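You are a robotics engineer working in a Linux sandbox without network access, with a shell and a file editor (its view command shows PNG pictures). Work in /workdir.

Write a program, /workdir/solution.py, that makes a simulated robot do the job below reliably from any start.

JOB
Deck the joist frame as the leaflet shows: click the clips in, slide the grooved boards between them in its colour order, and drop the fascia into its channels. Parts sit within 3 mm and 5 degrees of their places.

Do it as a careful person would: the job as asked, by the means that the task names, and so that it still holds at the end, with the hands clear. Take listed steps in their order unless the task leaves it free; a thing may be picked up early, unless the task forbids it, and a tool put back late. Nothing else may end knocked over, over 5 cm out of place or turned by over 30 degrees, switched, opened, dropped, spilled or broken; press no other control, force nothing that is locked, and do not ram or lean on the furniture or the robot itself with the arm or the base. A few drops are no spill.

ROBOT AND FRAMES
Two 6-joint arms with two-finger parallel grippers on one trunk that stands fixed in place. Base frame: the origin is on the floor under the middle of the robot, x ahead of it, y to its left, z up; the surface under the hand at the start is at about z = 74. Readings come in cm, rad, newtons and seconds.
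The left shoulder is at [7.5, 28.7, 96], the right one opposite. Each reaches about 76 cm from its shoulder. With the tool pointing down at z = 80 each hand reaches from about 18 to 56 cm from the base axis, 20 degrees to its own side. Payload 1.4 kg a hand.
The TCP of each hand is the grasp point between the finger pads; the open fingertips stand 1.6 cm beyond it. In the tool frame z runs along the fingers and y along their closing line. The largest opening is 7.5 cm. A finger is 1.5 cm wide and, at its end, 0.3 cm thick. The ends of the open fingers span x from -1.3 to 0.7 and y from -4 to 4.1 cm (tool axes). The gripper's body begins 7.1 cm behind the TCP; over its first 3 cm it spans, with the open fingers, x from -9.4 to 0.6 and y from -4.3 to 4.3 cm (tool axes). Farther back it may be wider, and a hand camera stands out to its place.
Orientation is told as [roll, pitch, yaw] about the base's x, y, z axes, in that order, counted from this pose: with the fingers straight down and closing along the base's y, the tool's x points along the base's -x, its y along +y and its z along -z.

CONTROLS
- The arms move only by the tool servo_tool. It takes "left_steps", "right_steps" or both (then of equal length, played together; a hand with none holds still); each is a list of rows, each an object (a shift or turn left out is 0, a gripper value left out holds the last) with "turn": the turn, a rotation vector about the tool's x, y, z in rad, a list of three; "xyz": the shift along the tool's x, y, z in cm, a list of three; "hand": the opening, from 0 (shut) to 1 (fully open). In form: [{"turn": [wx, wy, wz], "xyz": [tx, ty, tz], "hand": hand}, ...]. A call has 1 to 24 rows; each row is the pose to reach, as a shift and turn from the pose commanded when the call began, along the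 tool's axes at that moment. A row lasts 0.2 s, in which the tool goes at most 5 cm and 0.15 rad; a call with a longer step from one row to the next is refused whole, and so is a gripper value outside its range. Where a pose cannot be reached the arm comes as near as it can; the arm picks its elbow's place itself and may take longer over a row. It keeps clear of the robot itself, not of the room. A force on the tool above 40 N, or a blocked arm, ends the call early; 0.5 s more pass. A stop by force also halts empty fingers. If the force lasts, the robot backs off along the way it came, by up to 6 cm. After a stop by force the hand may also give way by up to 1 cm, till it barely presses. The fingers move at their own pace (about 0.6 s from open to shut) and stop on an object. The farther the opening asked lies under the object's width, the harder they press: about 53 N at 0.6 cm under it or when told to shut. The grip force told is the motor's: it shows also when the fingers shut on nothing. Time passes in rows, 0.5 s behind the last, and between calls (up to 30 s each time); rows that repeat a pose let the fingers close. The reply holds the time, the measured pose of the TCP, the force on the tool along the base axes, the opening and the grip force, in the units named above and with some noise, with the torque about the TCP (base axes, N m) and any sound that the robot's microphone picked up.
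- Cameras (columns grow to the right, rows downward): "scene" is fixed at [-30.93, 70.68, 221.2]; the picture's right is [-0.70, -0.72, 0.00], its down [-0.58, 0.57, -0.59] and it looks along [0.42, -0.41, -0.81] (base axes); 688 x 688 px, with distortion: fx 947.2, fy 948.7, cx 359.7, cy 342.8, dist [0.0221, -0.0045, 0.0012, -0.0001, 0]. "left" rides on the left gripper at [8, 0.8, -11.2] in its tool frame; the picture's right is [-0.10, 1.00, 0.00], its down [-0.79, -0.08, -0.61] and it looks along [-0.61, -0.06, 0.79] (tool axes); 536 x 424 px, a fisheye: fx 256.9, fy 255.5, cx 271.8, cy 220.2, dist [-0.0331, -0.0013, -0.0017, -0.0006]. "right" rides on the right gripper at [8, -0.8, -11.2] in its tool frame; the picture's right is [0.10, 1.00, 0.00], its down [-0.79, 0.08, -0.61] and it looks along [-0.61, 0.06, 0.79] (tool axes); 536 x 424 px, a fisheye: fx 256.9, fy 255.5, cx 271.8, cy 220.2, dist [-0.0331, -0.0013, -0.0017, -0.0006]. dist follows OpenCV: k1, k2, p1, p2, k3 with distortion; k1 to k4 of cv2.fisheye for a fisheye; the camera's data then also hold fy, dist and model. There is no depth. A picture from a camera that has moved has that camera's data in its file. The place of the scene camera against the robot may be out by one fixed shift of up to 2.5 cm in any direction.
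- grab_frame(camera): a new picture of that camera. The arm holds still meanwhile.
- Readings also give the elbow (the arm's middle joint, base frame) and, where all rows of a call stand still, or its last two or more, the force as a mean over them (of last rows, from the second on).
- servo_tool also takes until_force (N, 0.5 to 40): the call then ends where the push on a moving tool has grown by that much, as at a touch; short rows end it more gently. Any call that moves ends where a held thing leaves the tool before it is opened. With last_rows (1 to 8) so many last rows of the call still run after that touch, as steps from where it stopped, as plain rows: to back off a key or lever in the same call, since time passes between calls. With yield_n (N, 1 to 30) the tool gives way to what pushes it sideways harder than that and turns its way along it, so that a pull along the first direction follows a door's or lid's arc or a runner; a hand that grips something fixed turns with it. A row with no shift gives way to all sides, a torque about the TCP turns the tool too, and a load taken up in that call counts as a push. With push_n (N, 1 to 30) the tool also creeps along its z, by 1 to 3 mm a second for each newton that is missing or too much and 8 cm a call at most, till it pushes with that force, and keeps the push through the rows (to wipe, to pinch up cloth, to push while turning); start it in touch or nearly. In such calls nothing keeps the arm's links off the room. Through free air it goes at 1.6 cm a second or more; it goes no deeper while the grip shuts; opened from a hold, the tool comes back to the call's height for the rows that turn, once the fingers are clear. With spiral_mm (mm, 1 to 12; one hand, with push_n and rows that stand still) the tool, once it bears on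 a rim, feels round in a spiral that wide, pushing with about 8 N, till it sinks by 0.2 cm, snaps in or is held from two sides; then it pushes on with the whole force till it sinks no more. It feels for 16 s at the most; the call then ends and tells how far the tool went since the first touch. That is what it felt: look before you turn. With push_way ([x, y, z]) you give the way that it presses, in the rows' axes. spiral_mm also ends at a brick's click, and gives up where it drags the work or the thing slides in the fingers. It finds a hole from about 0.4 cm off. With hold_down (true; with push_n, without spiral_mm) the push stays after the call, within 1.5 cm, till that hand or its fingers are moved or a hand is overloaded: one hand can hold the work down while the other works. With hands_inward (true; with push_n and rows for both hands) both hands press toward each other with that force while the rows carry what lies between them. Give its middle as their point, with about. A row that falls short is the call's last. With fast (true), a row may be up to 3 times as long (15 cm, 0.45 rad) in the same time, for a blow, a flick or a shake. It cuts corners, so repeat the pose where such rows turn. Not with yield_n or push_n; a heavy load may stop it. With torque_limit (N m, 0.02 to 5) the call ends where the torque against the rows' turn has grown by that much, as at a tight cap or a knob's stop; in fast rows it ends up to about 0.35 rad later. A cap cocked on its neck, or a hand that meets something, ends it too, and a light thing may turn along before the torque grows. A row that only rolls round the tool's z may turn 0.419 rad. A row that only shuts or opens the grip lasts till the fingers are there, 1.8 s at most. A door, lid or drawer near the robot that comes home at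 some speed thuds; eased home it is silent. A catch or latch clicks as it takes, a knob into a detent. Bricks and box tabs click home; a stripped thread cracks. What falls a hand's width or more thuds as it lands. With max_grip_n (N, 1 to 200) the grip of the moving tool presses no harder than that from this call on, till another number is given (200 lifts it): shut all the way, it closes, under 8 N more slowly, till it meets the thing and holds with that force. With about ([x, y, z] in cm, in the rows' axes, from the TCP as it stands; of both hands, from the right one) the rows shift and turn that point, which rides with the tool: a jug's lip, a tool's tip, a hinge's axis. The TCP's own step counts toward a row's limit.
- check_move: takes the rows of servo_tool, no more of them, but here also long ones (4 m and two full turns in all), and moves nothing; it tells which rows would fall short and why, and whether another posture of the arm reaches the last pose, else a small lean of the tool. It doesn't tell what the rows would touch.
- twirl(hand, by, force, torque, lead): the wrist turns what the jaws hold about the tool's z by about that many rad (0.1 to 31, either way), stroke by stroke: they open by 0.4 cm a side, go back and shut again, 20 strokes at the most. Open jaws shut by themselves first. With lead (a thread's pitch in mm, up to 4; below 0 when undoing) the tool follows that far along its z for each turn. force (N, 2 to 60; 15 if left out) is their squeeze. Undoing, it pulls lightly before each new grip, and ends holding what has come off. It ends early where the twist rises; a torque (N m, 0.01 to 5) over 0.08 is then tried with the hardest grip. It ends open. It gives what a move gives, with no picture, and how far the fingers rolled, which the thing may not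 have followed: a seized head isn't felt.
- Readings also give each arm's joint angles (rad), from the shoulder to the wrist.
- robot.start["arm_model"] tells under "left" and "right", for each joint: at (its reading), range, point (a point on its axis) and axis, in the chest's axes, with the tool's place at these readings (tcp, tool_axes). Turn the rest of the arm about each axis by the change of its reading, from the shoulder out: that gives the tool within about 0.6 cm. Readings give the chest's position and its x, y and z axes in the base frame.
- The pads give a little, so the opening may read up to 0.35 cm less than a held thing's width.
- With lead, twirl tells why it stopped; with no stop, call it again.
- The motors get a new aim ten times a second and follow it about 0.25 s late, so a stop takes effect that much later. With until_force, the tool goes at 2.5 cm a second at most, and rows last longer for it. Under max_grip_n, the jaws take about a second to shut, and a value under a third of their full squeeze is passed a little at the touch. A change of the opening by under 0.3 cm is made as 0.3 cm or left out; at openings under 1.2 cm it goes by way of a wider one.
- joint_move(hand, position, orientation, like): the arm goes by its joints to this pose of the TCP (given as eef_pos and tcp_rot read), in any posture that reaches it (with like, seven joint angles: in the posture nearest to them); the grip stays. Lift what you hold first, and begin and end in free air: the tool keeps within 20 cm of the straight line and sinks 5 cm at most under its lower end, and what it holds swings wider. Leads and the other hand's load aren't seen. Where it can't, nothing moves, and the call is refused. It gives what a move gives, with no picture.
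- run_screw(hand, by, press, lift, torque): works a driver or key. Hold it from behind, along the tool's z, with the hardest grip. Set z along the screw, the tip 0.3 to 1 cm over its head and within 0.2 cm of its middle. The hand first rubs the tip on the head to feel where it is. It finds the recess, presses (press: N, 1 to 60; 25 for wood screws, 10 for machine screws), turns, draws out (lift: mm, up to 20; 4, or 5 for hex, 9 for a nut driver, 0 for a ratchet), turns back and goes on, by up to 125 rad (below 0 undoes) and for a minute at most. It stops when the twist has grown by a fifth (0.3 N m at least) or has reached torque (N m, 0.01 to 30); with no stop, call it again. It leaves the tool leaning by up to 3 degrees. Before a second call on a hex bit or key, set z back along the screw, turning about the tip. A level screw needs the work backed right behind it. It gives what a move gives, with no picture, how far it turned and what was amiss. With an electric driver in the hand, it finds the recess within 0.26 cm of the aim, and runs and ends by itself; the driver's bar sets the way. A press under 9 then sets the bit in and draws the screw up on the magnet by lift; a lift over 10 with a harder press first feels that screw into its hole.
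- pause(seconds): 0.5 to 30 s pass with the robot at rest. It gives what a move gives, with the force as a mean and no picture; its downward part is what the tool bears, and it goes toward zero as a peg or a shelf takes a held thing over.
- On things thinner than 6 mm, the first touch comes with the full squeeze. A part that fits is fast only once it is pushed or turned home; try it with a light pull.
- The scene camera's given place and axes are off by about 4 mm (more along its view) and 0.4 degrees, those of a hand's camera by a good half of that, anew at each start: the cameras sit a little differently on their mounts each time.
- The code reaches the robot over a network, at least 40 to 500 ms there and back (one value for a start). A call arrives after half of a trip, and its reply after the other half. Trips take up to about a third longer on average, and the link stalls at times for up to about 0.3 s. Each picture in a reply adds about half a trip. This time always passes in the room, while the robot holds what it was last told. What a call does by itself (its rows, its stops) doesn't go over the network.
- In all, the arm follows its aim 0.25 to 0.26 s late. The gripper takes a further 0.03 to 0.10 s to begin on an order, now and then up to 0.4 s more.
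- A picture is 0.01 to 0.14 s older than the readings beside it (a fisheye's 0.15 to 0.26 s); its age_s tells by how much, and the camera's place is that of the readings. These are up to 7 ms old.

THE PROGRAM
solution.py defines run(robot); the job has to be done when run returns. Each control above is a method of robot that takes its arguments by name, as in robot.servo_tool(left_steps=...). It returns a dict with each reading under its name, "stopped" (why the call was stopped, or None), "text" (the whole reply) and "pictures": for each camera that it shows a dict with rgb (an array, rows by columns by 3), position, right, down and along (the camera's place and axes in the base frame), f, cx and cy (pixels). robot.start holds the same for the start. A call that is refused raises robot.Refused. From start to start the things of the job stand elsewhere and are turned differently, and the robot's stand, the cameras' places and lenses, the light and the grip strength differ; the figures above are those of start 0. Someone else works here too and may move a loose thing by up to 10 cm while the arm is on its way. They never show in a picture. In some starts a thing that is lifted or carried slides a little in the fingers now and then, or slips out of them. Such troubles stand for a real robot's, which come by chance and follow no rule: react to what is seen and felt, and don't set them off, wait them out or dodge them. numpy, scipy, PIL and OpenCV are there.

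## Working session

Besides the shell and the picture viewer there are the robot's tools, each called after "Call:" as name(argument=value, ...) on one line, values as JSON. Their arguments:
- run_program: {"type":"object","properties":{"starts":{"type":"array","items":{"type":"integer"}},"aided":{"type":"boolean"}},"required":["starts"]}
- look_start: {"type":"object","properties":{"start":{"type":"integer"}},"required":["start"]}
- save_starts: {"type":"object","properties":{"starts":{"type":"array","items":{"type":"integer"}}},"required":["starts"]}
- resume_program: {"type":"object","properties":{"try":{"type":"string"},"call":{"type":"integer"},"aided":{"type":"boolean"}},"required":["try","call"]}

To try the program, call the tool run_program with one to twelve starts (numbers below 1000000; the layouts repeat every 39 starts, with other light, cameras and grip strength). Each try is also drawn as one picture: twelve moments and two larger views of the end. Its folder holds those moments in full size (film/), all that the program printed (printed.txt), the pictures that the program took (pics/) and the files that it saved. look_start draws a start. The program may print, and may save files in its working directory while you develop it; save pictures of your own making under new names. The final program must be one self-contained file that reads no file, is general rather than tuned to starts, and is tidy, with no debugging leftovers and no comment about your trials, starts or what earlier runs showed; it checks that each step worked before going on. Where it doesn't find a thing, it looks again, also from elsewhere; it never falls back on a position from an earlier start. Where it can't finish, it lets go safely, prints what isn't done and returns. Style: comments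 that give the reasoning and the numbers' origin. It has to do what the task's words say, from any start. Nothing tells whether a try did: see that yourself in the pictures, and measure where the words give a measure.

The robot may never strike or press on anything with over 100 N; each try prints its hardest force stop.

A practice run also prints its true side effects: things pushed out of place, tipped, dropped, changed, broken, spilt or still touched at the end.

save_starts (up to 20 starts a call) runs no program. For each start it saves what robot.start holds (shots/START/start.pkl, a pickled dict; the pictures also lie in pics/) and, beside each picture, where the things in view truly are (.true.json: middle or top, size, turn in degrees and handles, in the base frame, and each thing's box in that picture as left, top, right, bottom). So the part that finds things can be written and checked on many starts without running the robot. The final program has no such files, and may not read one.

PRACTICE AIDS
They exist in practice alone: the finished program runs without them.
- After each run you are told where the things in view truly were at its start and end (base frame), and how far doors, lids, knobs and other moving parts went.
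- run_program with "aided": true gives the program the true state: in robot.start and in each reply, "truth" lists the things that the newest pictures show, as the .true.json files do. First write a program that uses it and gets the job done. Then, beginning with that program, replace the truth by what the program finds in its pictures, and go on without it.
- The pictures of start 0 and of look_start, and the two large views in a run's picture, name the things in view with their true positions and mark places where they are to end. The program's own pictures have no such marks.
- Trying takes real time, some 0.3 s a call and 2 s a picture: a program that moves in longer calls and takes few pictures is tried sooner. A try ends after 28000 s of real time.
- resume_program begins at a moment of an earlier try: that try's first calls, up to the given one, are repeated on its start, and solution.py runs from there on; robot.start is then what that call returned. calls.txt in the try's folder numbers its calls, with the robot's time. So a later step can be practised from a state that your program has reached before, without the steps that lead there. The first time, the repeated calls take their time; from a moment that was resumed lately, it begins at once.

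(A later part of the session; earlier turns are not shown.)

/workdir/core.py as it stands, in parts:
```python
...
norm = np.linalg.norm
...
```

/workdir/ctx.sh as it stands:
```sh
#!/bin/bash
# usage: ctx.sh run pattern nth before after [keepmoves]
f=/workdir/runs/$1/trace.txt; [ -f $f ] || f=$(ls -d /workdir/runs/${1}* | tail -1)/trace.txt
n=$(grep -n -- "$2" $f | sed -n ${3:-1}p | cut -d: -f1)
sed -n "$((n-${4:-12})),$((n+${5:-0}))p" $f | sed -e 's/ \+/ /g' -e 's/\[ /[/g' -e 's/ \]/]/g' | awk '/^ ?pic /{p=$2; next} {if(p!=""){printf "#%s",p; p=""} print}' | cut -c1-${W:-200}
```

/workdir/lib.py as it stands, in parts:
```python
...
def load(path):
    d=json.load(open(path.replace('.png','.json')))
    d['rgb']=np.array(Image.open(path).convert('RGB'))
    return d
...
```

Call:
run_program(starts=[212,213,214,215,216,217,218,219,220,221,222,223], aided=true)

```text
start 212: the program ran to its end; ended at 1342 s after 720 calls; force stops 0; side effects: none; picture: runs/051_start212/film.png
truly, at the start (base frame, cm): grey grooved board middle [62.7, 22.9, 75.2], turned -88.0 degrees; beige grooved board middle [62.8, 33.9, 75.2], turned -85.0 degrees; red grooved board middle [42.9, 29.1, 75.2], turned 22.0 degrees; white fascia board middle [28.6, -23.3, 77.7], turned -95.0 degrees; black deck clip middle [47.4, -20.0, 76.6], turned -97.0 degrees; black deck clip middle [47.0, -23.7, 76.6], turned -97.0 degrees; black deck clip middle [46.5, -27.5, 76.6], turned -97.0 degrees; black deck clip middle [46.1, -31.3, 76.6], turned -97.0 degrees; black deck clip middle [52.4, -20.6, 76.6], turned -97.0 degrees; black deck clip middle [51.9, -24.3, 76.6], turned -97.0 degrees; black deck clip middle [51.5, -28.1, 76.6], turned -97.0 degrees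; black deck clip middle [51.0, -31.9, 76.6], turned -97.0 degrees; clip holder middle [49.2, -25.9, 75.0], turned -97.0 degrees; folded blue t-shirt middle [44.7, -65.2, 77.1], turned -89.0 degrees
truly, at the end (base frame, cm): grey grooved board middle [53.2, 6.4, 80.2], turned -90.0 degrees; beige grooved board middle [53.2, 0.0, 80.2], turned -90.0 degrees; red grooved board middle [47.8, -6.5, 80.2], turned 91.0 degrees; white fascia board middle [34.8, -27.0, 77.7], turned -90.0 degrees; black deck clip middle [58.2, 9.6, 79.6], turned -90.0 degrees; black deck clip middle [58.2, -3.2, 79.6], turned -90.0 degrees; black deck clip middle [58.2, -9.6, 79.6], turned -90.0 degrees; black deck clip middle [58.2, 3.2, 79.6], turned -91.0 degrees; black deck clip middle [48.2, -3.2, 79.6], turned -90.0 degrees; black deck clip middle [48.2, -9.6, 79.6], turned -90.0 degrees; clip holder middle [48.7, -25.9, 75.0], turned -97.0 degrees; orange border piece middle [47.2, 48.9, 75.1], turned -1.0 degrees
! push again 0.2816519281465073
! ledge missed [ 3.08  0.02 -0.22]
! push again 5.511185733365895
! push again 5.523502095167482
! push again 5.530176157887418
! push again 5.534960740795011
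! push again 5.544449101808553
! push again 5.555577815569174
! push again 5.5566313191525385
! 737.3 593.7 the red board stops short of the back stop
! push again 5.430780241980802
! push again 5.436352782582603
! push again 5.4339804474934645
! push again 5.445896896240292
! push again 5.443907095611442
! push again 5.444871331125093
! push again 5.4454991553300065
! 859.0 746.4 the red board stops short of the back stop
! push again 5.460030666011235
! push again 5.4867016478603166
! push again 5.503670000786409
! push again 5.528850283846783
! push again 5.540970020137685
! push again 5.552952288270994
! push again 5.3949726173250045
! 979.6 968.0 the red board stops short of the back stop
! push again 5.401728417645511
! push again 5.390370901553698
! push again 5.387452077790778
! push again 5.38072741820552
! push again 5.384667250875024
! push again 5.376635055052814
! push again 5.380317010906653
! 1098.3 988.6 the red board stops short of the back stop
! push again 5.44549778824903
! push again 5.468896299700907
! push again 5.48245385380406
! push again 5.489660656886242
! push again 5.493445735740453
! push again 5.4906194658522285
! push again 5.492641692214281
! 1217.8 1107.3 the red board stops short of the back stop
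! push again 5.455700171829365
! push again 5.481154943265601
! push again 5.524983770085676
! push again 5.546973004743457
! push again 5.380457943612884
! push again 5.391832484267914
! push again 5.396690720083402
! 1334.8 1298.2 the red board stops short of the back stop
! ['the red board']
 155 pics 1024s

start 213: the program ran to its end; ended at 743 s after 389 calls; force stops 0; side effects: none; picture: runs/051_start213/film.png
truly, at the start (base frame, cm): grey grooved board middle [55.5, 20.1, 75.2], turned -81.0 degrees; beige grooved board middle [64.0, 32.7, 75.2], turned 82.0 degrees; red grooved board middle [34.6, 24.2, 75.2], turned -25.0 degrees; white fascia board middle [29.5, -27.8, 77.7], turned -91.0 degrees; black deck clip middle [47.8, -20.2, 76.6], turned -81.0 degrees; black deck clip middle [48.4, -23.9, 76.6], turned -81.0 degrees; black deck clip middle [49.1, -27.7, 76.6], turned -81.0 degrees; black deck clip middle [49.7, -31.4, 76.6], turned -81.0 degrees; black deck clip middle [52.8, -19.3, 76.6], turned -81.0 degrees; black deck clip middle [53.4, -23.1, 76.6], turned -81.0 degrees; black deck clip middle [54.0, -26.8, 76.6], turned -81.0 degrees; black deck clip middle [54.6, -30.6, 76.6], turned -81.0 degrees; clip holder middle [51.2, -25.4, 75.0], turned -81.0 degrees
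truly, at the end (base frame, cm): grey grooved board middle [53.2, 6.4, 80.2], turned -90.0 degrees; beige grooved board middle [53.3, 0.0, 80.2], turned 90.0 degrees; red grooved board middle [53.3, -6.4, 80.2], turned -90.0 degrees; white fascia board middle [43.7, 0.0, 77.7], turned 90.0 degrees; black deck clip middle [58.2, 9.6, 79.6], turned -90.0 degrees; black deck clip middle [58.2, -3.2, 79.6], turned -90.0 degrees; black deck clip middle [58.2, -9.6, 79.6], turned -90.0 degrees; black deck clip middle [58.2, 3.2, 79.6], turned -91.0 degrees; black deck clip middle [48.2, 9.6, 79.6], turned -90.0 degrees; black deck clip middle [48.2, 3.2, 79.6], turned -90.0 degrees; black deck clip middle [48.2, -3.2, 79.6], turned -90.0 degrees; black deck clip middle [48.2, -9.6, 79.6], turned -91.0 degrees; clip holder middle [50.6, -25.5, 75.0], turned -81.0 degrees; orange border piece middle [47.2, 48.9, 75.1], turned -1.0 degrees; brown border piece middle [47.2, 55.5, 75.1], turned 1.0 degrees
! rim
! rim
! guide in 5.064579224871883 0.23952904862551083
! push again 0.2858431362584639
! []
 116 pics 765s

start 214: the program ran to its end; ended at 1461 s after 767 calls; force stops 0; side effects: none; picture: runs/051_start214/film.png
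truly, at the start (base frame, cm): grey grooved board middle [56.6, 25.5, 75.2], turned -94.0 degrees; beige grooved board middle [56.0, 36.5, 75.2], turned -108.0 degrees; red grooved board middle [38.2, 28.1, 75.2], turned 22.0 degrees; white fascia board middle [43.2, -25.7, 77.7], turned -98.0 degrees; black deck clip middle [51.1, -16.4, 76.6], turned -69.0 degrees; black deck clip middle [52.5, -20.0, 76.6], turned -69.0 degrees; black deck clip middle [53.8, -23.5, 76.6], turned -69.0 degrees; black deck clip middle [55.2, -27.1, 76.6], turned -69.0 degrees; black deck clip middle [55.7, -14.6, 76.6], turned -69.0 degrees; black deck clip middle [57.1, -18.2, 76.6], turned -69.0 degrees; black deck clip middle [58.5, -21.7, 76.6], turned -69.0 degrees; black deck clip middle [59.9, -25.2, 76.6], turned -69.0 degrees; folded blue t-shirt middle [44.8, -60.2, 77.1], turned -89.0 degrees; folded blue t-shirt middle [45.1, -59.8, 75.0], turned -91.0 degrees
truly, at the end (base frame, cm): grey grooved board middle [53.2, 11.4, 80.2], turned -90.0 degrees; beige grooved board middle [53.3, 5.0, 80.2], turned -90.0 degrees; red grooved board middle [53.3, -1.4, 80.2], turned 90.0 degrees; white fascia board middle [43.7, 5.0, 77.7], turned -90.0 degrees; black deck clip middle [48.2, -4.6, 79.6], turned -90.0 degrees; black deck clip middle [48.2, 1.8, 79.7], turned -89.0 degrees; black deck clip middle [58.2, 14.6, 79.6], turned -90.0 degrees; black deck clip middle [58.2, 8.2, 79.6], turned -90.0 degrees; black deck clip middle [58.2, -4.6, 79.6], turned -89.0 degrees; black deck clip middle [48.2, 14.6, 79.6], turned -90.0 degrees; black deck clip middle [48.2, 8.2, 79.6], turned -89.0 degrees; black deck clip middle [58.2, 1.8, 79.6], turned -91.0 degrees; clip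 holder middle [54.5, -21.0, 75.0], turned -70.0 degrees; orange border piece middle [47.2, 53.9, 75.1], turned -1.0 degrees; folded blue t-shirt middle [44.8, -60.2, 77.1], turned -89.0 degrees
! 620.4 607.2 what the left hand held has slipped out
! 682.7 ['heard: pop']
! back out beige board [ 3.63 -0.28  0.84]
! 692.2 662.7 a clip has come unclicked
! 869.0 ['heard: pop']
! back out beige board [ 3.63 -0.23  0.64]
! 879.4 848.8 a clip has come unclicked
! 1006.1 999.8 the beige board is not where it was
! 1068.6 ['heard: pop']
! back out beige board [ 3.71 -0.34  0.3 ]
! 1081.5 1047.5 a clip has come unclicked
! guide in 4.824940065975559 0.23624649753682156
! push again 0.2208368179266671
! []
 227 pics 1291s

start 215: the program ran to its end; ended at 756 s after 431 calls; force stops 0; side effects: none; picture: runs/051_start215/film.png
truly, at the start (base frame, cm): grey grooved board middle [45.9, 26.6, 75.2], turned -93.0 degrees; beige grooved board middle [45.3, 35.7, 75.2], turned -91.0 degrees; red grooved board middle [25.7, 22.2, 75.2], turned 13.0 degrees; white fascia board middle [24.2, -18.5, 77.7], turned -92.0 degrees; black deck clip middle [34.1, -15.7, 76.6], turned -99.0 degrees; black deck clip middle [33.5, -19.5, 76.6], turned -99.0 degrees; black deck clip middle [32.9, -23.2, 76.6], turned -99.0 degrees; black deck clip middle [32.3, -27.0, 76.6], turned -99.0 degrees; black deck clip middle [39.0, -16.5, 76.6], turned -99.0 degrees; black deck clip middle [38.4, -20.2, 76.6], turned -99.0 degrees; black deck clip middle [37.9, -24.0, 76.6], turned -99.0 degrees; black deck clip middle [37.3, -27.7, 76.6], turned -99.0 degrees; clip holder middle [35.7, -21.7, 75.0], turned -99.0 degrees; folded blue t-shirt middle [34.7, -60.2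, 77.1], turned -89.0 degrees; folded blue t-shirt middle [35.0, -59.8, 75.0], turned -91.0 degrees
truly, at the end (base frame, cm): grey grooved board middle [43.3, 11.4, 80.2], turned -90.0 degrees; beige grooved board middle [43.3, 5.0, 80.2], turned -90.0 degrees; red grooved board middle [43.3, -1.4, 80.2], turned 90.0 degrees; white fascia board middle [33.7, 4.9, 77.7], turned -90.0 degrees; black deck clip middle [48.2, 14.6, 79.6], turned -90.0 degrees; black deck clip middle [38.2, 8.2, 79.6], turned -90.0 degrees; black deck clip middle [38.2, 1.8, 79.6], turned -90.0 degrees; black deck clip middle [38.2, -4.6, 79.6], turned -90.0 degrees; black deck clip middle [48.2, 8.2, 79.6], turned -90.0 degrees; black deck clip middle [48.2, 1.8, 79.6], turned -90.0 degrees; black deck clip middle [48.2, -4.6, 79.6], turned -90.0 degrees; black deck clip middle [38.2, 14.6, 79.6], turned -89.0 degrees; clip holder middle [35.3, -21.4, 75.0], turned -99.0 degrees; orange border piece middle [37.2, 53.9, 75.1], turned -1.0 degrees; folded blue t-shirt middle [34.7, -60.2, 77.1], turned -89.0 degrees; folded blue t-shirt middle [35.0, -59.8, 75.0], turned -91.0 degrees
! rim
! rim
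! rim
! rim
! rim
! rim
! guide in 4.678391660152315 0.23802556998714838
! []
 131 pics 779s

start 216: the program ran to its end; ended at 736 s after 389 calls; force stops 0; side effects: none; picture: runs/051_start216/film.png
truly, at the start (base frame, cm): grey grooved board middle [56.7, 18.4, 75.2], turned -86.0 degrees; beige grooved board middle [61.2, 28.3, 75.2], turned -83.0 degrees; red grooved board middle [31.5, 12.5, 75.2], turned 18.0 degrees; white fascia board middle [34.9, -20.6, 77.7], turned -62.0 degrees; black deck clip middle [52.5, -29.8, 76.6], turned -116.0 degrees; black deck clip middle [50.8, -33.2, 76.6], turned -116.0 degrees; black deck clip middle [49.1, -36.6, 76.6], turned -116.0 degrees; black deck clip middle [47.4, -40.0, 76.6], turned -116.0 degrees; black deck clip middle [57.0, -32.0, 76.6], turned -116.0 degrees; black deck clip middle [55.3, -35.4, 76.6], turned -116.0 degrees; black deck clip middle [53.6, -38.8, 76.6], turned -116.0 degrees; black deck clip middle [51.9, -42.2, 76.6], turned -116.0 degrees; folded blue t-shirt middle [39.7, -70.2, 77.1], turned -89.0 degrees; folded blue t-shirt middle [40.0, -69.8, 75.0], turned -91.0 degrees; clip holder middle [52.2, -36.0, 75.0], turned -116.0 degrees
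truly, at the end (base frame, cm): grey grooved board middle [48.3, 1.4, 80.2], turned -90.0 degrees; beige grooved board middle [48.2, -5.0, 80.2], turned -91.0 degrees; red grooved board middle [48.2, -11.4, 80.2], turned -90.0 degrees; white fascia board middle [38.7, -4.9, 77.7], turned 90.0 degrees; black deck clip middle [53.2, -1.8, 79.6], turned -91.0 degrees; black deck clip middle [53.2, -8.2, 79.6], turned -91.0 degrees; black deck clip middle [53.2, 4.6, 79.6], turned -91.0 degrees; black deck clip middle [53.2, -14.6, 79.6], turned -91.0 degrees; black deck clip middle [43.2, 4.6, 79.6], turned -90.0 degrees; black deck clip middle [43.2, -1.8, 79.6], turned -90.0 degrees; black deck clip middle [43.2, -8.2, 79.6], turned -91.0 degrees; black deck clip middle [43.2, -14.6, 79.6], turned -91.0 degrees; orange border piece middle [42.2, 43.9, 75.1], turned -1.0 degrees; clip holder middle [51.2, -35.8, 75.0], turned -117.0 degrees; brown border piece middle [42.2, 50.5, 75.1], turned 1.0 degrees; orange border piece middle [58.2, 43.9, 75.1], turned -1.0 degrees
! 305.7 311.1 the fascia is not where it was
! push again 0.19131765625934527
! guide in 5.00632174725172 0.22986945434952943
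! []
 113 pics 735s

start 217: the program ran to its end; ended at 307 s after 155 calls; force stops 0; side effects: none; picture: runs/051_start217/film.png
truly, at the start (base frame, cm): grey grooved board middle [44.4, 20.9, 75.2], turned -96.0 degrees; beige grooved board middle [43.7, 30.4, 75.2], turned -89.0 degrees; red grooved board middle [22.4, 25.3, 75.2], turned 7.0 degrees; white fascia board middle [26.7, -27.6, 77.7], turned -122.0 degrees; black deck clip middle [43.2, -26.1, 76.6], turned -86.0 degrees; black deck clip middle [43.4, -29.9, 76.6], turned -86.0 degrees; black deck clip middle [43.7, -33.7, 76.6], turned -86.0 degrees; black deck clip middle [44.0, -37.5, 76.6], turned -86.0 degrees; black deck clip middle [48.2, -25.8, 76.6], turned -86.0 degrees; black deck clip middle [48.4, -29.6, 76.6], turned -86.0 degrees; black deck clip middle [48.7, -33.4, 76.6], turned -86.0 degrees; black deck clip middle [49.0, -37.2, 76.6], turned -86.0 degrees; clip holder middle [46.1, -31.7, 75.0], turned -86.0 degrees
truly, at the end (base frame, cm): grey grooved board middle [44.4, 20.9, 75.2], turned -96.0 degrees; beige grooved board middle [43.7, 30.4, 75.2], turned -89.0 degrees; red grooved board middle [22.4, 25.3, 75.2], turned 7.0 degrees; white fascia board middle [26.7, -27.6, 77.7], turned -122.0 degrees; black deck clip middle [48.2, 3.2, 79.6], turned -91.0 degrees; black deck clip middle [48.2, 9.6, 79.6], turned -91.0 degrees; black deck clip middle [48.2, -3.2, 79.6], turned -91.0 degrees; black deck clip middle [48.2, -9.6, 79.6], turned -90.0 degrees; black deck clip middle [46.9, -25.9, 77.2], turned -86.0 degrees; black deck clip middle [38.2, 9.6, 79.6], turned -90.0 degrees; black deck clip middle [38.2, 3.2, 79.6], turned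 -90.0 degrees; black deck clip middle [38.2, -3.2, 79.6], turned -90.0 degrees; clip holder middle [45.5, -31.7, 75.0], turned -86.0 degrees; orange border piece middle [37.2, 48.9, 75.1], turned -1.0 degrees; brown border piece middle [37.2, 55.5, 75.1], turned 1.0 degrees; orange border piece middle [53.2, 48.9, 75.1], turned -1.0 degrees
! rim
! rim
! 13.9 193.4 what the right hand held has slipped out
! 13.9 300.1 no hand can bring a clip to its slot
! 13.9 300.1 no hand can bring a clip to its slot
! 13.9 300.1 no hand can bring a clip to its slot
! 13.9 300.1 no hand can bring a clip to its slot
! 13.9 300.1 no hand can bring a clip to its slot
! 13.9 300.1 no hand can bring a clip to its slot
! ['clip 8']
 44 pics 281s

start 218: the program ran to its end; ended at 994 s after 481 calls; force stops 0; side effects: none; picture: runs/051_start218/film.png
truly, at the start (base frame, cm): grey grooved board middle [44.9, 27.3, 75.2], turned -87.0 degrees; beige grooved board middle [43.7, 39.5, 75.2], turned -89.0 degrees; red grooved board middle [29.2, 21.4, 75.2], turned 3.0 degrees; white fascia board middle [23.9, -27.3, 77.7], turned -110.0 degrees; black deck clip middle [33.9, -18.1, 76.6], turned -68.0 degrees; black deck clip middle [35.4, -21.7, 76.6], turned -68.0 degrees; black deck clip middle [36.8, -25.2, 76.6], turned -68.0 degrees; black deck clip middle [38.2, -28.7, 76.6], turned -68.0 degrees; black deck clip middle [38.6, -16.2, 76.6], turned -68.0 degrees; black deck clip middle [40.0, -19.8, 76.6], turned -68.0 degrees; black deck clip middle [41.4, -23.3, 76.6], turned -68.0 degrees; black deck clip middle [42.9, -26.8, 76.6], turned -68.0 degrees; clip holder middle [38.4, -22.5, 75.0], turned -68.0 degrees; folded blue t-shirt middle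 [34.8, -60.2, 77.1], turned -89.0 degrees; folded blue t-shirt middle [35.1, -59.8, 75.0], turned -91.0 degrees
truly, at the end (base frame, cm): grey grooved board middle [43.2, 11.4, 80.2], turned -90.0 degrees; beige grooved board middle [43.2, 5.0, 80.2], turned -90.0 degrees; red grooved board middle [43.2, -1.4, 80.2], turned 90.0 degrees; white fascia board middle [33.8, 5.1, 77.7], turned -90.0 degrees; black deck clip middle [48.2, 1.8, 79.6], turned -90.0 degrees; black deck clip middle [48.2, 14.6, 79.6], turned -90.0 degrees; black deck clip middle [48.2, 8.2, 79.6], turned -90.0 degrees; black deck clip middle [48.2, -4.6, 79.6], turned -90.0 degrees; black deck clip middle [38.2, 14.6, 79.6], turned -90.0 degrees; black deck clip middle [38.2, 8.2, 79.6], turned -90.0 degrees; black deck clip middle [38.2, 1.8, 79.6], turned -90.0 degrees; black deck clip middle [38.2, -4.6, 79.6], turned -90.0 degrees; clip holder middle [38.0, -22.7, 75.0], turned -67.0 degrees; orange border piece middle [37.2, 53.9, 75.1], turned -1.0 degrees; folded blue t-shirt middle [34.8, -60.2, 77.1], turned -89.0 degrees; folded blue t-shirt middle [35.1, -59.8, 75.0], turned -91.0 degrees
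! rim
! push again 4.80418132540686
! guide in 4.80418132540686 0.14536896965926727
! back out red board [-5.67  0.13 -0.14]
! 676.4 ['heard: pop']
! back out red board [-5.55  0.2  -0.11]
! 679.2 647.2 a clip has come unclicked
! []
 148 pics 955s

start 219: the program ran to its end; ended at 687 s after 355 calls; force stops 0; side effects: none; picture: runs/051_start219/film.png
truly, at the start (base frame, cm): grey grooved board middle [50.3, 20.7, 75.2], turned -87.0 degrees; beige grooved board middle [55.5, 32.1, 75.2], turned -114.0 degrees; red grooved board middle [30.1, 28.8, 75.2], turned 3.0 degrees; white fascia board middle [26.3, -20.9, 77.7], turned -107.0 degrees; black deck clip middle [36.3, -20.9, 76.6], turned -93.0 degrees; black deck clip middle [36.1, -24.7, 76.6], turned -93.0 degrees; black deck clip middle [35.9, -28.4, 76.6], turned -93.0 degrees; black deck clip middle [35.7, -32.2, 76.6], turned -93.0 degrees; black deck clip middle [41.3, -21.1, 76.6], turned -93.0 degrees; black deck clip middle [41.1, -24.9, 76.6], turned -93.0 degrees; black deck clip middle [40.9, -28.7, 76.6], turned -93.0 degrees; black deck clip middle [40.6, -32.5, 76.6], turned -93.0 degrees; clip holder middle [38.5, -26.7, 75.0], turned -93.0 degrees
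truly, at the end (base frame, cm): grey grooved board middle [43.3, 6.5, 80.2], turned -90.0 degrees; beige grooved board middle [43.2, 0.0, 80.2], turned -90.0 degrees; red grooved board middle [43.3, -6.3, 80.2], turned 90.0 degrees; white fascia board middle [33.8, 0.1, 77.7], turned -90.0 degrees; black deck clip middle [48.2, 3.2, 79.6], turned -91.0 degrees; black deck clip middle [48.2, -3.2, 79.6], turned -90.0 degrees; black deck clip middle [48.2, 9.6, 79.6], turned -91.0 degrees; black deck clip middle [48.2, -9.6, 79.6], turned -90.0 degrees; black deck clip middle [38.2, 9.6, 79.6], turned -90.0 degrees; black deck clip middle [38.2, 3.2, 79.6], turned -90.0 degrees; black deck clip middle [38.2, -3.2, 79.6], turned -90.0 degrees; black deck clip middle [38.2, -9.6, 79.6], turned -90.0 degrees; clip holder middle [38.1, -26.6, 75.0], turned -93.0 degrees; orange border piece middle [37.2, 48.9, 75.1], turned -1.0 degrees; brown border piece middle [37.2, 55.5, 75.1], turned 1.0 degrees; orange border piece middle [53.2, 48.9, 75.1], turned -1.0 degrees
! rim
! []
 108 pics 693s

start 220: the program ran to its end; ended at 932 s after 474 calls; force stops 0; side effects: none; picture: runs/051_start220/film.png
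truly, at the start (base frame, cm): grey grooved board middle [61.4, 23.9, 75.2], turned -89.0 degrees; beige grooved board middle [55.1, 34.8, 75.2], turned -87.0 degrees; red grooved board middle [41.1, 27.0, 75.2], turned 7.0 degrees; white fascia board middle [35.8, -16.3, 77.7], turned -85.0 degrees; black deck clip middle [48.5, -24.9, 76.6], turned -79.0 degrees; black deck clip middle [49.2, -28.7, 76.6], turned -79.0 degrees; black deck clip middle [49.9, -32.4, 76.6], turned -79.0 degrees; black deck clip middle [50.6, -36.1, 76.6], turned -79.0 degrees; black deck clip middle [53.4, -24.0, 76.6], turned -79.0 degrees; black deck clip middle [54.1, -27.7, 76.6], turned -79.0 degrees; black deck clip middle [54.8, -31.5, 76.6], turned -79.0 degrees; black deck clip middle [55.5, -35.2, 76.6], turned -79.0 degrees; folded blue t-shirt middle [44.8, -65.2, 77.1], turned -89.0 degrees; folded blue t-shirt middle [45.1, -64.8, 75.0], turned -91.0 degrees; clip holder middle [52.0, -30.1, 75.0], turned -79.0 degrees
truly, at the end (base frame, cm): grey grooved board middle [53.2, 6.5, 80.2], turned -90.0 degrees; beige grooved board middle [53.3, 0.0, 80.2], turned -90.0 degrees; red grooved board middle [53.3, -6.4, 80.2], turned 90.0 degrees; white fascia board middle [43.8, 0.0, 77.7], turned -90.0 degrees; black deck clip middle [58.2, 9.6, 79.6], turned -90.0 degrees; black deck clip middle [58.2, 3.2, 79.6], turned -91.0 degrees; black deck clip middle [58.2, -3.2, 79.6], turned -91.0 degrees; black deck clip middle [58.2, -9.6, 79.6], turned -91.0 degrees; black deck clip middle [48.2, 3.2, 79.6], turned -90.0 degrees; black deck clip middle [48.2, 9.6, 79.6], turned -91.0 degrees; black deck clip middle [48.2, -3.2, 79.6], turned -89.0 degrees; black deck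 clip middle [48.2, -9.6, 79.6], turned -91.0 degrees; clip holder middle [51.2, -30.1, 75.0], turned -79.0 degrees; orange border piece middle [47.2, 48.9, 75.1], turned -1.0 degrees; brown border piece middle [47.2, 55.5, 75.1], turned 1.0 degrees
! rim
! rim
! back out beige board [-6.13 -0.05 -0.24]
! back out beige board [-5.68  0.19 -0.02]
! 602.2 ['heard: pop']
! []
 143 pics 841s

start 221: the program ran to its end; ended at 780 s after 390 calls; force stops 0; side effects: none; picture: runs/051_start221/film.png
truly, at the start (base frame, cm): grey grooved board middle [55.2, 37.1, 75.2], turned -82.0 degrees; beige grooved board middle [58.4, 49.8, 75.2], turned -94.0 degrees; red grooved board middle [33.6, 31.2, 75.2], turned -10.0 degrees; white fascia board middle [27.7, -5.3, 77.7], turned -71.0 degrees; black deck clip middle [40.4, -5.4, 76.6], turned -98.0 degrees; black deck clip middle [39.8, -9.2, 76.6], turned -98.0 degrees; black deck clip middle [39.2, -13.0, 76.6], turned -98.0 degrees; black deck clip middle [38.7, -16.7, 76.6], turned -98.0 degrees; black deck clip middle [45.3, -6.2, 76.6], turned -98.0 degrees; black deck clip middle [44.7, -9.9, 76.6], turned -98.0 degrees; black deck clip middle [44.2, -13.7, 76.6], turned -98.0 degrees; black deck clip middle [43.6, -17.5, 76.6], turned -98.0 degrees; folded blue t-shirt middle [39.7, -50.2, 77.1], turned -89.0 degrees; folded blue t-shirt middle [40.0, -49.8, 75.0], turned -91.0 degrees; clip holder middle [42.0, -11.5, 75.0], turned -98.0 degrees
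truly, at the end (base frame, cm): grey grooved board middle [48.3, 21.4, 80.2], turned -90.0 degrees; beige grooved board middle [48.3, 15.0, 80.2], turned -90.0 degrees; red grooved board middle [48.3, 8.6, 80.2], turned 90.0 degrees; white fascia board middle [38.8, 15.0, 77.7], turned -90.0 degrees; black deck clip middle [53.2, 24.6, 79.6], turned -90.0 degrees; black deck clip middle [53.2, 11.8, 79.6], turned -89.0 degrees; black deck clip middle [43.2, 24.6, 79.6], turned -90.0 degrees; black deck clip middle [43.2, 5.4, 79.6], turned -90.0 degrees; black deck clip middle [53.2, 18.2, 79.6], turned -89.0 degrees; black deck clip middle [53.2, 5.4, 79.6], turned -89.0 degrees; black deck clip middle [43.2, 18.2, 79.6], turned -89.0 degrees; black deck clip middle [43.2, 11.8, 79.6], turned -90.0 degrees; clip holder middle [41.6, -11.1, 75.0], turned -99.0 degrees; folded blue t-shirt middle [39.7, -50.2, 77.1], turned -89.0 degrees; folded blue t-shirt middle [40.0, -49.8, 75.0], turned -91.0 degrees
! rim
! []
 117 pics 801s

start 222: the program ran to its end; ended at 856 s after 400 calls; force stops 0; side effects: none; picture: runs/051_start222/film.png
truly, at the start (base frame, cm): grey grooved board middle [58.7, 26.5, 75.2], turned -94.0 degrees; beige grooved board middle [60.8, 36.7, 75.2], turned 91.0 degrees; red grooved board middle [38.5, 34.7, 75.2], turned -37.0 degrees; white fascia board middle [36.8, -16.2, 77.7], turned -95.0 degrees; black deck clip middle [51.6, -15.6, 76.6], turned -110.0 degrees; black deck clip middle [50.3, -19.2, 76.6], turned -110.0 degrees; black deck clip middle [49.1, -22.8, 76.6], turned -110.0 degrees; black deck clip middle [47.8, -26.3, 76.6], turned -110.0 degrees; black deck clip middle [56.3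, -17.3, 76.6], turned -110.0 degrees; black deck clip middle [55.0, -20.9, 76.6], turned -110.0 degrees; black deck clip middle [53.8, -24.5, 76.6], turned -110.0 degrees; black deck clip middle [52.5, -28.0, 76.6], turned -110.0 degrees; clip holder middle [52.1, -21.8, 75.0], turned -110.0 degrees
truly, at the end (base frame, cm): grey grooved board middle [53.2, 11.4, 80.2], turned -90.0 degrees; beige grooved board middle [53.2, 5.0, 80.2], turned 90.0 degrees; red grooved board middle [53.3, -1.4, 80.2], turned -90.0 degrees; white fascia board middle [43.8, 5.0, 77.7], turned -90.0 degrees; black deck clip middle [58.2, 14.6, 79.6], turned -90.0 degrees; black deck clip middle [58.2, -4.6, 79.6], turned -90.0 degrees; black deck clip middle [48.2, 14.6, 79.6], turned -90.0 degrees; black deck clip middle [58.2, 8.2, 79.6], turned -88.0 degrees; black deck clip middle [58.2, 1.8, 79.6], turned -90.0 degrees; black deck clip middle [48.2, 8.2, 79.6], turned -90.0 degrees; black deck clip middle [48.2, 1.8, 79.6], turned -90.0 degrees; black deck clip middle [48.2, -4.6, 79.6], turned -90.0 degrees; clip holder middle [51.3, -22.0, 75.0], turned -111.0 degrees; orange border piece middle [47.2, 53.9, 75.1], turned -1.0 degrees; folded blue t-shirt middle [44.7, -60.2, 77.1], turned -89.0 degrees; folded blue t-shirt middle [45.0, -59.8, 75.0], turned -91.0 degrees
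! []
 119 pics 774s

start 223: the program ran to its end; ended at 763 s after 342 calls; force stops 0; side effects: none; picture: runs/051_start223/film.png
truly, at the start (base frame, cm): grey grooved board middle [49.0, 15.6, 75.2], turned -85.0 degrees; beige grooved board middle [56.5, 29.8, 75.2], turned -87.0 degrees; red grooved board middle [29.0, 17.9, 75.2], turned 16.0 degrees; white fascia board middle [28.8, -30.0, 77.7], turned -83.0 degrees; black deck clip middle [50.3, -27.5, 76.6], turned -111.0 degrees; black deck clip middle [48.9, -31.0, 76.6], turned -111.0 degrees; black deck clip middle [47.5, -34.6, 76.6], turned -111.0 degrees; black deck clip middle [46.1, -38.1, 76.6], turned -111.0 degrees; black deck clip middle [54.9, -29.3, 76.6], turned -111.0 degrees; black deck clip middle [53.6, -32.8, 76.6], turned -111.0 degrees; black deck clip middle [52.2, -36.4, 76.6], turned -111.0 degrees; black deck clip middle [50.8, -39.9, 76.6], turned -111.0 degrees; clip holder middle [50.5, -33.7, 75.0], turned -111.0 degrees
truly, at the end (base frame, cm): grey grooved board middle [48.3, 1.4, 80.2], turned -90.0 degrees; beige grooved board middle [48.3, -5.0, 80.2], turned -90.0 degrees; red grooved board middle [48.3, -11.4, 80.2], turned -90.0 degrees; white fascia board middle [38.8, -4.9, 77.7], turned 90.0 degrees; black deck clip middle [53.2, 4.6, 79.6], turned -90.0 degrees; black deck clip middle [53.2, -1.8, 79.6], turned -90.0 degrees; black deck clip middle [53.2, -14.6, 79.6], turned -90.0 degrees; black deck clip middle [43.2, 4.6, 79.6], turned -90.0 degrees; black deck clip middle [43.2, -1.8, 79.6], turned -90.0 degrees; black deck clip middle [43.2, -8.2, 79.6], turned -89.0 degrees; black deck clip middle [43.2, -14.6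, 79.6], turned -90.0 degrees; clip holder middle [49.4, -33.5, 75.0], turned -112.0 degrees; orange border piece middle [42.2, 43.9, 75.1], turned -1.0 degrees; brown border piece middle [42.2, 50.5, 75.1], turned 1.0 degrees; orange border piece middle [58.2, 43.9, 75.1], turned -1.0 degrees; brown border piece middle [42.2, 57.1, 75.1], turned 1.0 degrees
! []
 104 pics 715s
```

```bash
cd /workdir && W=170 ./ctx.sh 051_start212 "ledge missed" 1 14 34 | sed -e 's/gap [0-9.\/]*//'
```

```text
 nose [1.87 0.03 0.17] [-0.3 -1.15 0.19]
 nose [1.87 0.03 0.17] [-0.3 -1.15 0.19]
 l t=621.2 n=7 at [39.96 -2.14 76.97] lag [-0.48 -0.04 0.58] F [-3.4 1.4 0.4]  
#100 watch 0.72/174 off [0.01 0.1 -0.07] [-0.04 0.32 0.02]
 watch 0.71/173 off [0.03 0.14 -0.12] [-0.06 0.14 -0.1]
 nose [3.14 0.13 -0.17] [0.86 0.16 0.06]
 nose [3.14 0.13 -0.17] [0.86 0.16 0.06]
 l t=623.7 n=4 at [40.05 -2.12 77.18] lag [-1.24 -0.02 0.79] F [-5.9 3.8 1.]  
#101 watch 0.71/176 off [-0.07 0.02 0.03] [0.07 0.06 0.03]
 watch 0.73/185 off [-0.18 -0.06 0.13] [0.14 0.04 -0.02]
 nose [3.08 0.02 -0.22] [1.4 1.4 -0.16]
 nose [3.08 0.02 -0.22] [1.4 1.4 -0.16]
! ledge missed [3.08 0.02 -0.22]
 nose [3.08 0.02 -0.22] [1.4 1.4 -0.16]
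 l t=625.6 n=1 at [40.01 -2.1 77.17] lag [-0.66 0.01 0.78] F [2.8 -6.6 1.8]  
 l t=627.0 n=3 at [40.5 -2.3 76.91] lag [-0.17 -0.19 0.52] F [-0.4 -1.4 1.]  
 l t=629.0 n=7 at [38.92 -2.1 81.21] lag [0.25 0.02 -0.2] F [0.9 0.5 -0.7]  
 l t=631.1 n=7 at [36.19 -6.41 85.27] lag [0.25 -0.08 -0.08] F [1.1 -0.4 0.5]  
#102 watch 0.91/224 off [-0.03 -0.09 -0.02] [0.35 -0.19 0.51]
 watch 0.89/223 off [-0.03 -0.09 -0.01] [0.92 -0.12 0.61]
 laid [3.06 0. 0.01] [0.35 -0.19 0.51]
 l t=634.0 n=6 at [36.9 -6.42 82.22] lag [0.24 -0.17 0.78] F [0.1 0.4 0.3]  
 l t=635.0 n=2 at [36.9 -6.23 81.06] lag [0.23 -0.07 0.49] F [-0.7 1.8 0.6]  
 l t=639.1 n=17 at [40.6 -6.35 81.33] lag [0.41 -0.19 0.61] F [-0.9 1.4 -0.5]  
 l t=640.9 n=10 at [42.97 -6.18 81.41] lag [-1.53 -0.05 0.66] F [-2. 1.9 -0.9]  ['left hand out of reach, approached as far as the arm can: row 6 (row 6: the ar
 l t=643.3 n=1 at [42.07 -6.12 80.61] lag [0.1 0.2 -0.74] F [-0.8 1.8 -1.]  
 l t=644.7 n=4 at [40.91 -6.25 84.25] lag [-0.06 0.07 -1.1] F [0.8 0.4 -1.]  
#103 watch 0.52/183 off [-0.38 -0.06 -0.02] [0.14 -0.17 0.41]
 watch 0.87/202 off [-5.08 -0.09 -0.02] [0.87 -0.28 0.48]
 laid [3.04 0.02 0.02] [0.87 -0.28 0.48]
! push again 5.511185733365895
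 l t=647.8 n=7 at [36.89 -6.37 81.72] lag [-0.01 -0.04 0.37] F [0.5 -1.2 0.3]  
 l t=648.8 n=2 at [36.92 -6.38 81.44] lag [0.01 -0.09 0.45] F [0.1 -0.6 0.6]  
 l t=652.8 n=17 at [40.52 -6.5 82.13] lag [0.14 -0.21 0.99] F [-0.5 1.8 -0.2]  
 l t=654.9 n=13 at [43.65 -6.27 81.7] lag [-2.62 -0.17 1.34] F [-1.9 1.7 0.2]  ['left hand out of reach, approached as far as the arm can: row 7 (row 7: the arm
 l t=657.3 n=1 at [42.62 -6.24 81.03] lag [0.21 0.08 -0.32] F [-1.6 3. -0.4]  
 l t=658.7 n=4 at [41.56 -6.39 84.56] lag [0.15 -0.07 -0.79] F [-2.7 4.3 -2.7]  
#104 watch 0.51/186 off [-0.24 -0.07 -0.02] [0.11 -0.18 0.44]
 watch 0.88/205 off [-5.54 -0.11 -0.02] [0.7 -0.28 0.41]
 laid [3.03 -0.02 0.02] [0.7 -0.28 0.41]
! push again 5.523502095167482
 l t=661.8 n=7 at [36.91 -6.21 81.54] lag [0.18 0.06 -0.61] F [1.4 -1.5 0.1]  
 l t=665.8 n=17 at [40.34 -6.42 82.34] lag [0.13 -0.16 0.04] F [-1.3 1.8 0.1]  
 l t=668.1 n=14 at [43.81 -6.32 81.7] lag [-2.47 -0.16 0.39] F [-1.6 2.5 -1.]  ['left hand out of reach, approached as far as the arm can: row 8 (row 8: the arm
```

```bash
cd /workdir && n=$(grep -n "FETCH red" runs/051_start212/trace.txt | cut -d: -f1); sed -n "$n,$((n+40))p" runs/051_start212/trace.txt | grep -E "frame|watch|pic|POST|grasp" | sed -e 's/ \+/ /g' | cut -c1-150 | head -16; cat runs/05[01]*/trace.txt runs/040*/trace.txt | grep -E "^   frame" | grep -v BAD | python3 -c "
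import sys,re,numpy as np
R=[]
for l in sys.stdin:
    n=[float(x) for x in re.findall(r'-?\d+\.?\d*',l)]
    if len(n)==8: R.append(n)
R=np.array(R); o=np.linalg.norm(R[:,2:5],axis=1); t=np.linalg.norm(R[:,5:],axis=1)
print(len(R), np.quantile(o,[.5,.9,.99,.999,1]).round(2), np.quantile(t,[.5,.9,.99,.999,1]).round(2))
print(R[np.argsort(-o)[:6]]); print(R[np.argsort(R[:,0])[:12]]); print(np.quantile(np.abs(R[:,2:5]),[.99,.999],axis=0))
"; cat runs/05[01]*/trace.txt | grep -c "frame.*BAD"
```

```text
 pic 89 left
 pic 90 left
 grasp off [ 0.02 0. -0.04] [ 0.04 0.25 -0.51]
 pic 91 left
 frame 0.80/51 offset [-1.36 3.52 -4.34] twist [ 0.62 -7.27 -5.91]
POST 0.063 apart 5.7 [ -6. -15. 17.] lean 35 yaw 20
 pic 92 right
 frame 0.96/154 offset [ 0.13 -0.03 -0.24] twist [0.08 0.92 0.6 ]
 pic 93 right
 watch 0.74/128 off [ 2. -1.7 2.84] [-4.03 -3.33 2.53]
 pic 94 right
 watch 0.58/151 off [ 0.08 -0.42 0.06] [-0.18 -1.06 0.35]
 watch 0.82/136 off [-1.37 -0.91 0.59] [-0.51 4.39 4.89]
 pic 95 right
 watch 0.86/152 off [0.49 0.06 0.32] [-0.11 -0.17 0.26]
 watch 0.92/155 off [ 0.69 -0.02 0.41] [-0.01 2.48 2.67]
1987 [0.65 1.32 2.1  3.39 5.75] [3.1  5.21 6.35 7.63 9.39]
[[ 8.00e-01  5.10e+01 -1.36e+00  3.52e+00 -4.34e+00  6.20e-01 -7.27e+00
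  -5.91e+00]
 [ 9.50e-01  1.40e+02  3.30e-01  6.40e-01  3.96e+00  7.68e+00 -4.67e+00
   1.55e+00]
 [ 9.50e-01  1.93e+02 -2.40e+00 -1.13e+00 -2.09e+00  1.73e+00  2.82e+00
   1.19e+00]
 [ 8.70e-01  4.60e+01  2.74e+00 -7.00e-01 -1.70e-01 -3.51e+00 -1.50e-01
   1.95e+00]
 [ 9.70e-01  6.90e+01  1.53e+00  1.70e+00 -8.60e-01  4.91e+00  9.90e-01
  -6.00e-02]
 [ 1.00e+00  5.00e+01  1.66e+00  1.71e+00 -4.20e-01  4.48e+00  2.78e+00
   2.70e-01]]
[[ 8.00e-01  1.95e+02  3.80e-01 -8.50e-01 -5.90e-01 -7.50e-01  1.63e+00
  -3.08e+00]
 [ 8.00e-01  5.10e+01 -1.36e+00  3.52e+00 -4.34e+00  6.20e-01 -7.27e+00
  -5.91e+00]
 [ 8.10e-01  1.78e+02  3.70e-01 -8.90e-01 -8.70e-01 -4.00e-02  2.00e+00
  -2.64e+00]
 [ 8.10e-01  1.46e+02  7.40e-01  1.00e+00  4.00e-02  1.65e+00 -7.70e-01
   2.67e+00]
 [ 8.10e-01  1.48e+02  5.00e-02  5.00e-02 -2.80e-01  1.01e+00  1.32e+00
  -3.30e+00]
 [ 8.20e-01  1.94e+02  3.80e-01 -8.80e-01 -5.90e-01 -7.40e-01  1.62e+00
  -3.17e+00]
 [ 8.20e-01  1.54e+02  1.70e-01 -8.10e-01 -8.50e-01 -2.37e+00  2.86e+00
   3.62e+00]
 [ 8.20e-01  6.70e+01  9.60e-01 -2.90e-01  6.50e-01 -1.10e-01 -3.73e+00
   4.56e+00]
 [ 8.30e-01  1.92e+02  3.00e-01 -3.60e-01 -4.70e-01 -3.23e+00  1.21e+00
   2.32e+00]
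 [ 8.30e-01  1.21e+02  1.30e-01  3.60e-01 -5.40e-01  4.00e-01  1.83e+00
   1.23e+00]
 [ 8.30e-01  1.76e+02  2.90e-01 -3.00e-01 -2.10e-01 -2.63e+00  7.90e-01
   2.60e+00]
 [ 8.30e-01  1.47e+02  2.00e-02  1.50e-01  2.80e-01 -3.00e-01 -1.32e+00
  -8.40e-01]]
[[0.8828  1.64    1.21   ]
 [1.67036 1.78028 2.11618]]
92
```

```bash
cd /workdir && W=190 ./ctx.sh 051_start217 "slipped out" 1 9 4; grep -n "offset \[ *0.33  *0.64  *3.96\|offset \[ *-2.4  *-1.13" runs/05[01]*/trace.txt runs/040*/trace.txt | cut -c1-60; grep -l "slipped out" runs/0[2-5]*/trace.txt | wc -l; for f in $(grep -l "slipped out" runs/0[2-5]*/trace.txt); do awk -v f=$f '/^(HOP|FETCH|RELOCATE)/{w=$1" "$2} /^Setback.*slipped out/{print f, w}' $f; done | sed -e 's/runs\///; s/\/trace.txt//' | tr '\n' ';' | cut -c1-2500
```

```text
#28 clip holder 1.00/111 moved [0.02 0.01 -0.02] [-0.09 -0.04 -0.03]
 at [45.91 -31.67 76.] [0. 0. 3.68] twist [-0.41 -0.97 -0.84]
 r t=187.9 n=3 at [47.27 -25.89 79.26] lag [-0.7 -0.44 -0.45] F [-0.2 0. 0.3] gap 1.67/0 
 grasp off [-0.49 -0.02 1.57] [-179.72 30.27 -179.37]
 r t=189.4 n=3 at [47.27 -25.91 79.25] lag [-0.7 -0.46 -0.46] F [-0.7 0. 0.3] gap 0.57/53 
 held [0.97 0. 3.2] [180. -30.27 180.] tip [-0.49 0. 1.56] [180. 30.27 180.]
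 r t=191.3 n=6 at [47.13 -25.88 81.41] lag [-0.84 -0.43 -1.3] F [-0.4 0.2 -1.4] gap 0.57/53 
 r t=193.4 n=18 at [45.74 -22.53 87.12] lag [8.16 -32.16 0.37] F [-0.2 0.1 -0.6] gap 0.0/41 ['stopped in row 5 (right hand): the held thing left the tool; the commanded pose is now the measu
Setback: what the right hand held has slipped out.
! 13.9 193.4 what the right hand held has slipped out
HOP ('seat', (2.5, 1.9)) right 30 (-5.0, 9.6)
 r t=195.8 n=6 at [47.75 -29.5 84.61] lag [0.09 0.16 0.42] F [2.5 0.6 -0.3] gap 1.71/0 
runs/040_start85/trace.txt:271:   frame 0.95/140 offset [0.3
runs/040_start85/trace.txt:618:   frame 0.95/193 offset [-2.
18
020_start3 FETCH fascia;023_start21 FETCH beige;031_start12 RELOCATE grey;031_start4 FETCH beige;036_start47 RELOCATE fascia;037_start57 FETCH fascia;037_start66 FETCH fascia;038_start10 HOP ('slot',;038_start10 FETCH beige;038_start18 FETCH beige;038_start9 FETCH grey;039_start78 FETCH beige;039_start78 FETCH red;039_start78 FETCH fascia;039_start80 RELOCATE fascia;039_start85 RELOCATE fascia;040_start78 FETCH red;048_start57 FETCH fascia;049_start3 FETCH fascia;051_start214 FETCH beige;051_start217 HOP ('seat',;
```

```bash
cd /workdir && for s in 051_start214 050_start209 051_start218 051_start220; do echo $s; awk '/TAMP/{printf "\n%s %s %s %s %s %s", $2,$3,$4,$5,$6,$7} /  tip \[/{printf " tip %s %s %s %s",$2,$3,$4,$5} /^   [lr] t=.*heard/{match($0,/heard[^\x27]*/); if(on) printf " <%s %s>", $2, substr($0,RSTART,RLENGTH)} /FETCH/{on=1}' runs/$s/trace.txt | sed -e 's/ \+/ /g' | cut -c1-170; echo; done; python3 - <<'EOF'
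import pickle
L=pickle.load(open('/workdir/runs/051_start214/log.pkl','rb'))
last=None
for i,l in enumerate(L):
    if l['t']>600 and l['truth']:
        z=sorted((round(t['centre'][1],1),t['centre'][2]) for t in l['truth'] if 'clip' in t['name'] and 'holder' not in t['name'] and t['centre'][2]>79.65)
        if z!=last: print(i,l['t'],z,end=' | ')
        last=z
EOF
```

```text
051_start214
 <t=682.7 heard: pop>
[5. 3.05 2.55] left 35 tip [ 0.01 -0.12 0.01]
[ 5. -3.2 2.55] left 40 tip [ 0.1 -0.04 -0.
[-5. 3.05 2.55] left 20 tip [ 0.01 -0.01 -0.09]
[-5. -3.2 2.55] left 25 tip [ 0.04 -0. 0.1 <t=802.8 heard: snap> <t=869.0 heard: pop>
[5. 3.05 2.55] left 35 tip [-0.21 0.06 -0.02] 
[ 5. -3.2 2.55] left 40 tip [-0.14 0.05 -0.01] 
[-5. 3.05 2.55] left 20 tip [ 0.03 0.07 -0.02]
[-5. -3.2 2.55] left 25 tip [-0.03 -0.13 0.14] <t=985.5 heard: snap> <t=1068.6 heard: pop> <t=1071.9 heard: snap>
[5. 3.05 2.55] left 35 tip [-0.08 0.04 -0. ]
[ 5. -3.2 2.55] left 40 tip [ 0.06 0.07 -0.02]
[-5. 3.05 2.55] left 20 tip [-0.02 0.01 0. ]
[-5. -3.2 2.55] left 25 tip [ 0.03 -0.26 -0.01]

050_start209
 <t=605.1 heard: pop>
[5. 3.05 2.55] left 20 tip [ 0.04 -0.01 -0.02]
[ 5. -3.2 2.55] left 25 tip [ 0.09 0.03 -0.02]
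[-5. 3.05 2.55] left 20 tip [-0.14 0.04 0.01] 
[-5. -3.2 2.55] right 20 tip [0.15 0.17 0.07] <t=742.8 heard: snap>

051_start218
 <t=676.4 heard: pop>
[ 5. -3.35 2.55] left 20 tip [-0.04 0.03 -0.08] 
[ 5. -9.6 2.55] right 20 tip [ 0.08 0.05 -0.07]
[-5. -3.35 2.55] right 20 tip [ 0.06 0.03 -0.01]
[-5. -9.6 2.55] right 20 tip [0.07 0.11 0. ] <t=796.4 heard: snap>

051_start220
 <t=602.2 heard: pop>
[5. 3.2 2.55] left 40 tip [ 0.06 -0.02 -0.03]
[ 5. -3.35 2.55] right 40 tip [ 0.06 0.1 -0.05]
[-5. 3.2 2.55] left 25 tip [-0.08 0.07 -0. ]
[-5. -3.35 2.55] right 20 tip [ 0.19 -0.05 0.03] <t=740.2 heard: snap>

97 603.9 [] | 112 662.7 [(1.8, 79.8)] | 126 809.9 [] | 138 848.8 [(1.8, 79.8)] | 152 992.6 [] | 167 1047.5 [(1.8, 79.7)] | 
```

```bash
cd /workdir && for n in 1 5; do W=125 ./ctx.sh 051_start214 "heard: pop" $n 22 0 | grep -v "watch" | uniq | sed -e 's/gap [0-9.\/]*//'; echo; done; W=125 ./ctx.sh 050_start209 "heard: pop" 1 22 0 | grep -v watch | uniq | sed -e 's/gap [0-9.\/]*//'
```

```text
 l t=675.0 n=21 at [33.47 4.73 81.02] lag [-0.26 0.26 0.24] F [-0.8 0.5 0.2]  
 nose [-4.27 0.05 0.08] [0.61 -0.41 -0.98]
 l t=676.8 n=6 at [36.57 4.68 81.09] lag [-0.16 0.2 0.31] F [-1.7 0.9 1.]  
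 nose [-1.17 0.04 0.15] [0.62 -0.41 -0.81]
 l t=678.6 n=6 at [39.39 4.67 81.14] lag [-0.34 0.19 0.36] F [-1.8 1.6 0.9]  
 nose [1.64 0.02 0.14] [0.73 -0.18 -0.85]
 nose [1.49 -0.17 0.17] [0.67 0.05 -0.81]
 miss [0. 0. 0.] [-0.69 -1.84 0.81]
 l t=680.8 n=3 at [39.44 4.67 81.02] lag [-0.24 0.27 0.47] F [0.1 -1.3 4.3]  
 nose [1.55 -0.2 0.34] [0.62 -0.96 -0.7]
 miss [0. 0. 0.] [-0.63 -0.84 0.69]
 l t=682.7 n=2 at [39.46 4.56 80.94] lag [-0.2 0.23 0.5] F [-1.3 -1.5 4.2]  ['heard: pop']

 l t=1057.1 n=8 at [31.56 4.47 81.15] lag [-0.36 0.26 -0.02] F [-0.7 0.2 0.8]  
 nose [-6.12 -0.22 0.09] [0.28 -0.28 -0.68]
 l t=1062.9 n=21 at [33.57 4.61 81.13] lag [-0.08 0.18 -0.02] F [-1.2 1. 0.9]  
 nose [-4.11 -0.02 0.07] [0.28 -0.28 -0.45]
 l t=1064.7 n=6 at [36.6 4.65 81.17] lag [-0.05 0.21 0.02] F [-2.3 0.6 -0.5]  
 nose [-1.08 0.03 0.11] [0.29 -0.28 -0.39]
 l t=1066.5 n=6 at [39.39 4.68 81.21] lag [-0.26 0.24 0.06] F [-4.3 3.9 -0.3]  
 nose [1.71 0.07 0.1] [0.4 -0.11 -0.37]
 nose [1.48 -0.15 0.16] [0.17 0.93 0.2]
 miss [0. 0. 0.] [-0.16 -2.73 -0.2]
 l t=1068.6 n=3 at [39.38 4.74 80.95] lag [-0.18 0.27 0.16] F [1.1 -0.6 2.8]  ['heard: pop']

 l t=595.1 n=21 at [24.6 5.85 81.34] lag [-0.45 0.38 0.06] F [-2.4 0.4 -0.8]  
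 nose [-4.02 0.03 -0.02] [-0.23 -0.4 -0.56]
 l t=597.3 n=6 at [27.54 5.75 81.33] lag [-0.51 0.28 0.05] F [-1.9 -0.1 1.1]  
 nose [-1.07 -0.02 -0.02] [-0.23 -0.45 -0.39]
 l t=599.5 n=6 at [30.43 5.69 81.38] lag [-0.62 0.23 0.1] F [-2.6 -0.6 1.1]  
 nose [1.81 -0.06 -0.04] [-0.41 -0.17 -0.29]
 nose [1.91 -0.08 0.14] [-0.15 0.03 -0.2]
 miss [0. 0. 0.] [0.15 -1.83 0.2]
 l t=602.3 n=3 at [30.42 5.67 81.24] lag [-0.56 0.23 0.16] F [1.4 -1.8 3.7]  
 nose [1.94 -0.05 0.25] [0.05 -0.63 0.12]
 miss [0. 0. 0.] [-0.04 -1.17 -0.12]
 l t=605.1 n=2 at [30.34 5.62 81.09] lag [-0.6 0.17 0.14] F [0.2 -0.4 3.4]  ['heard: pop']
```

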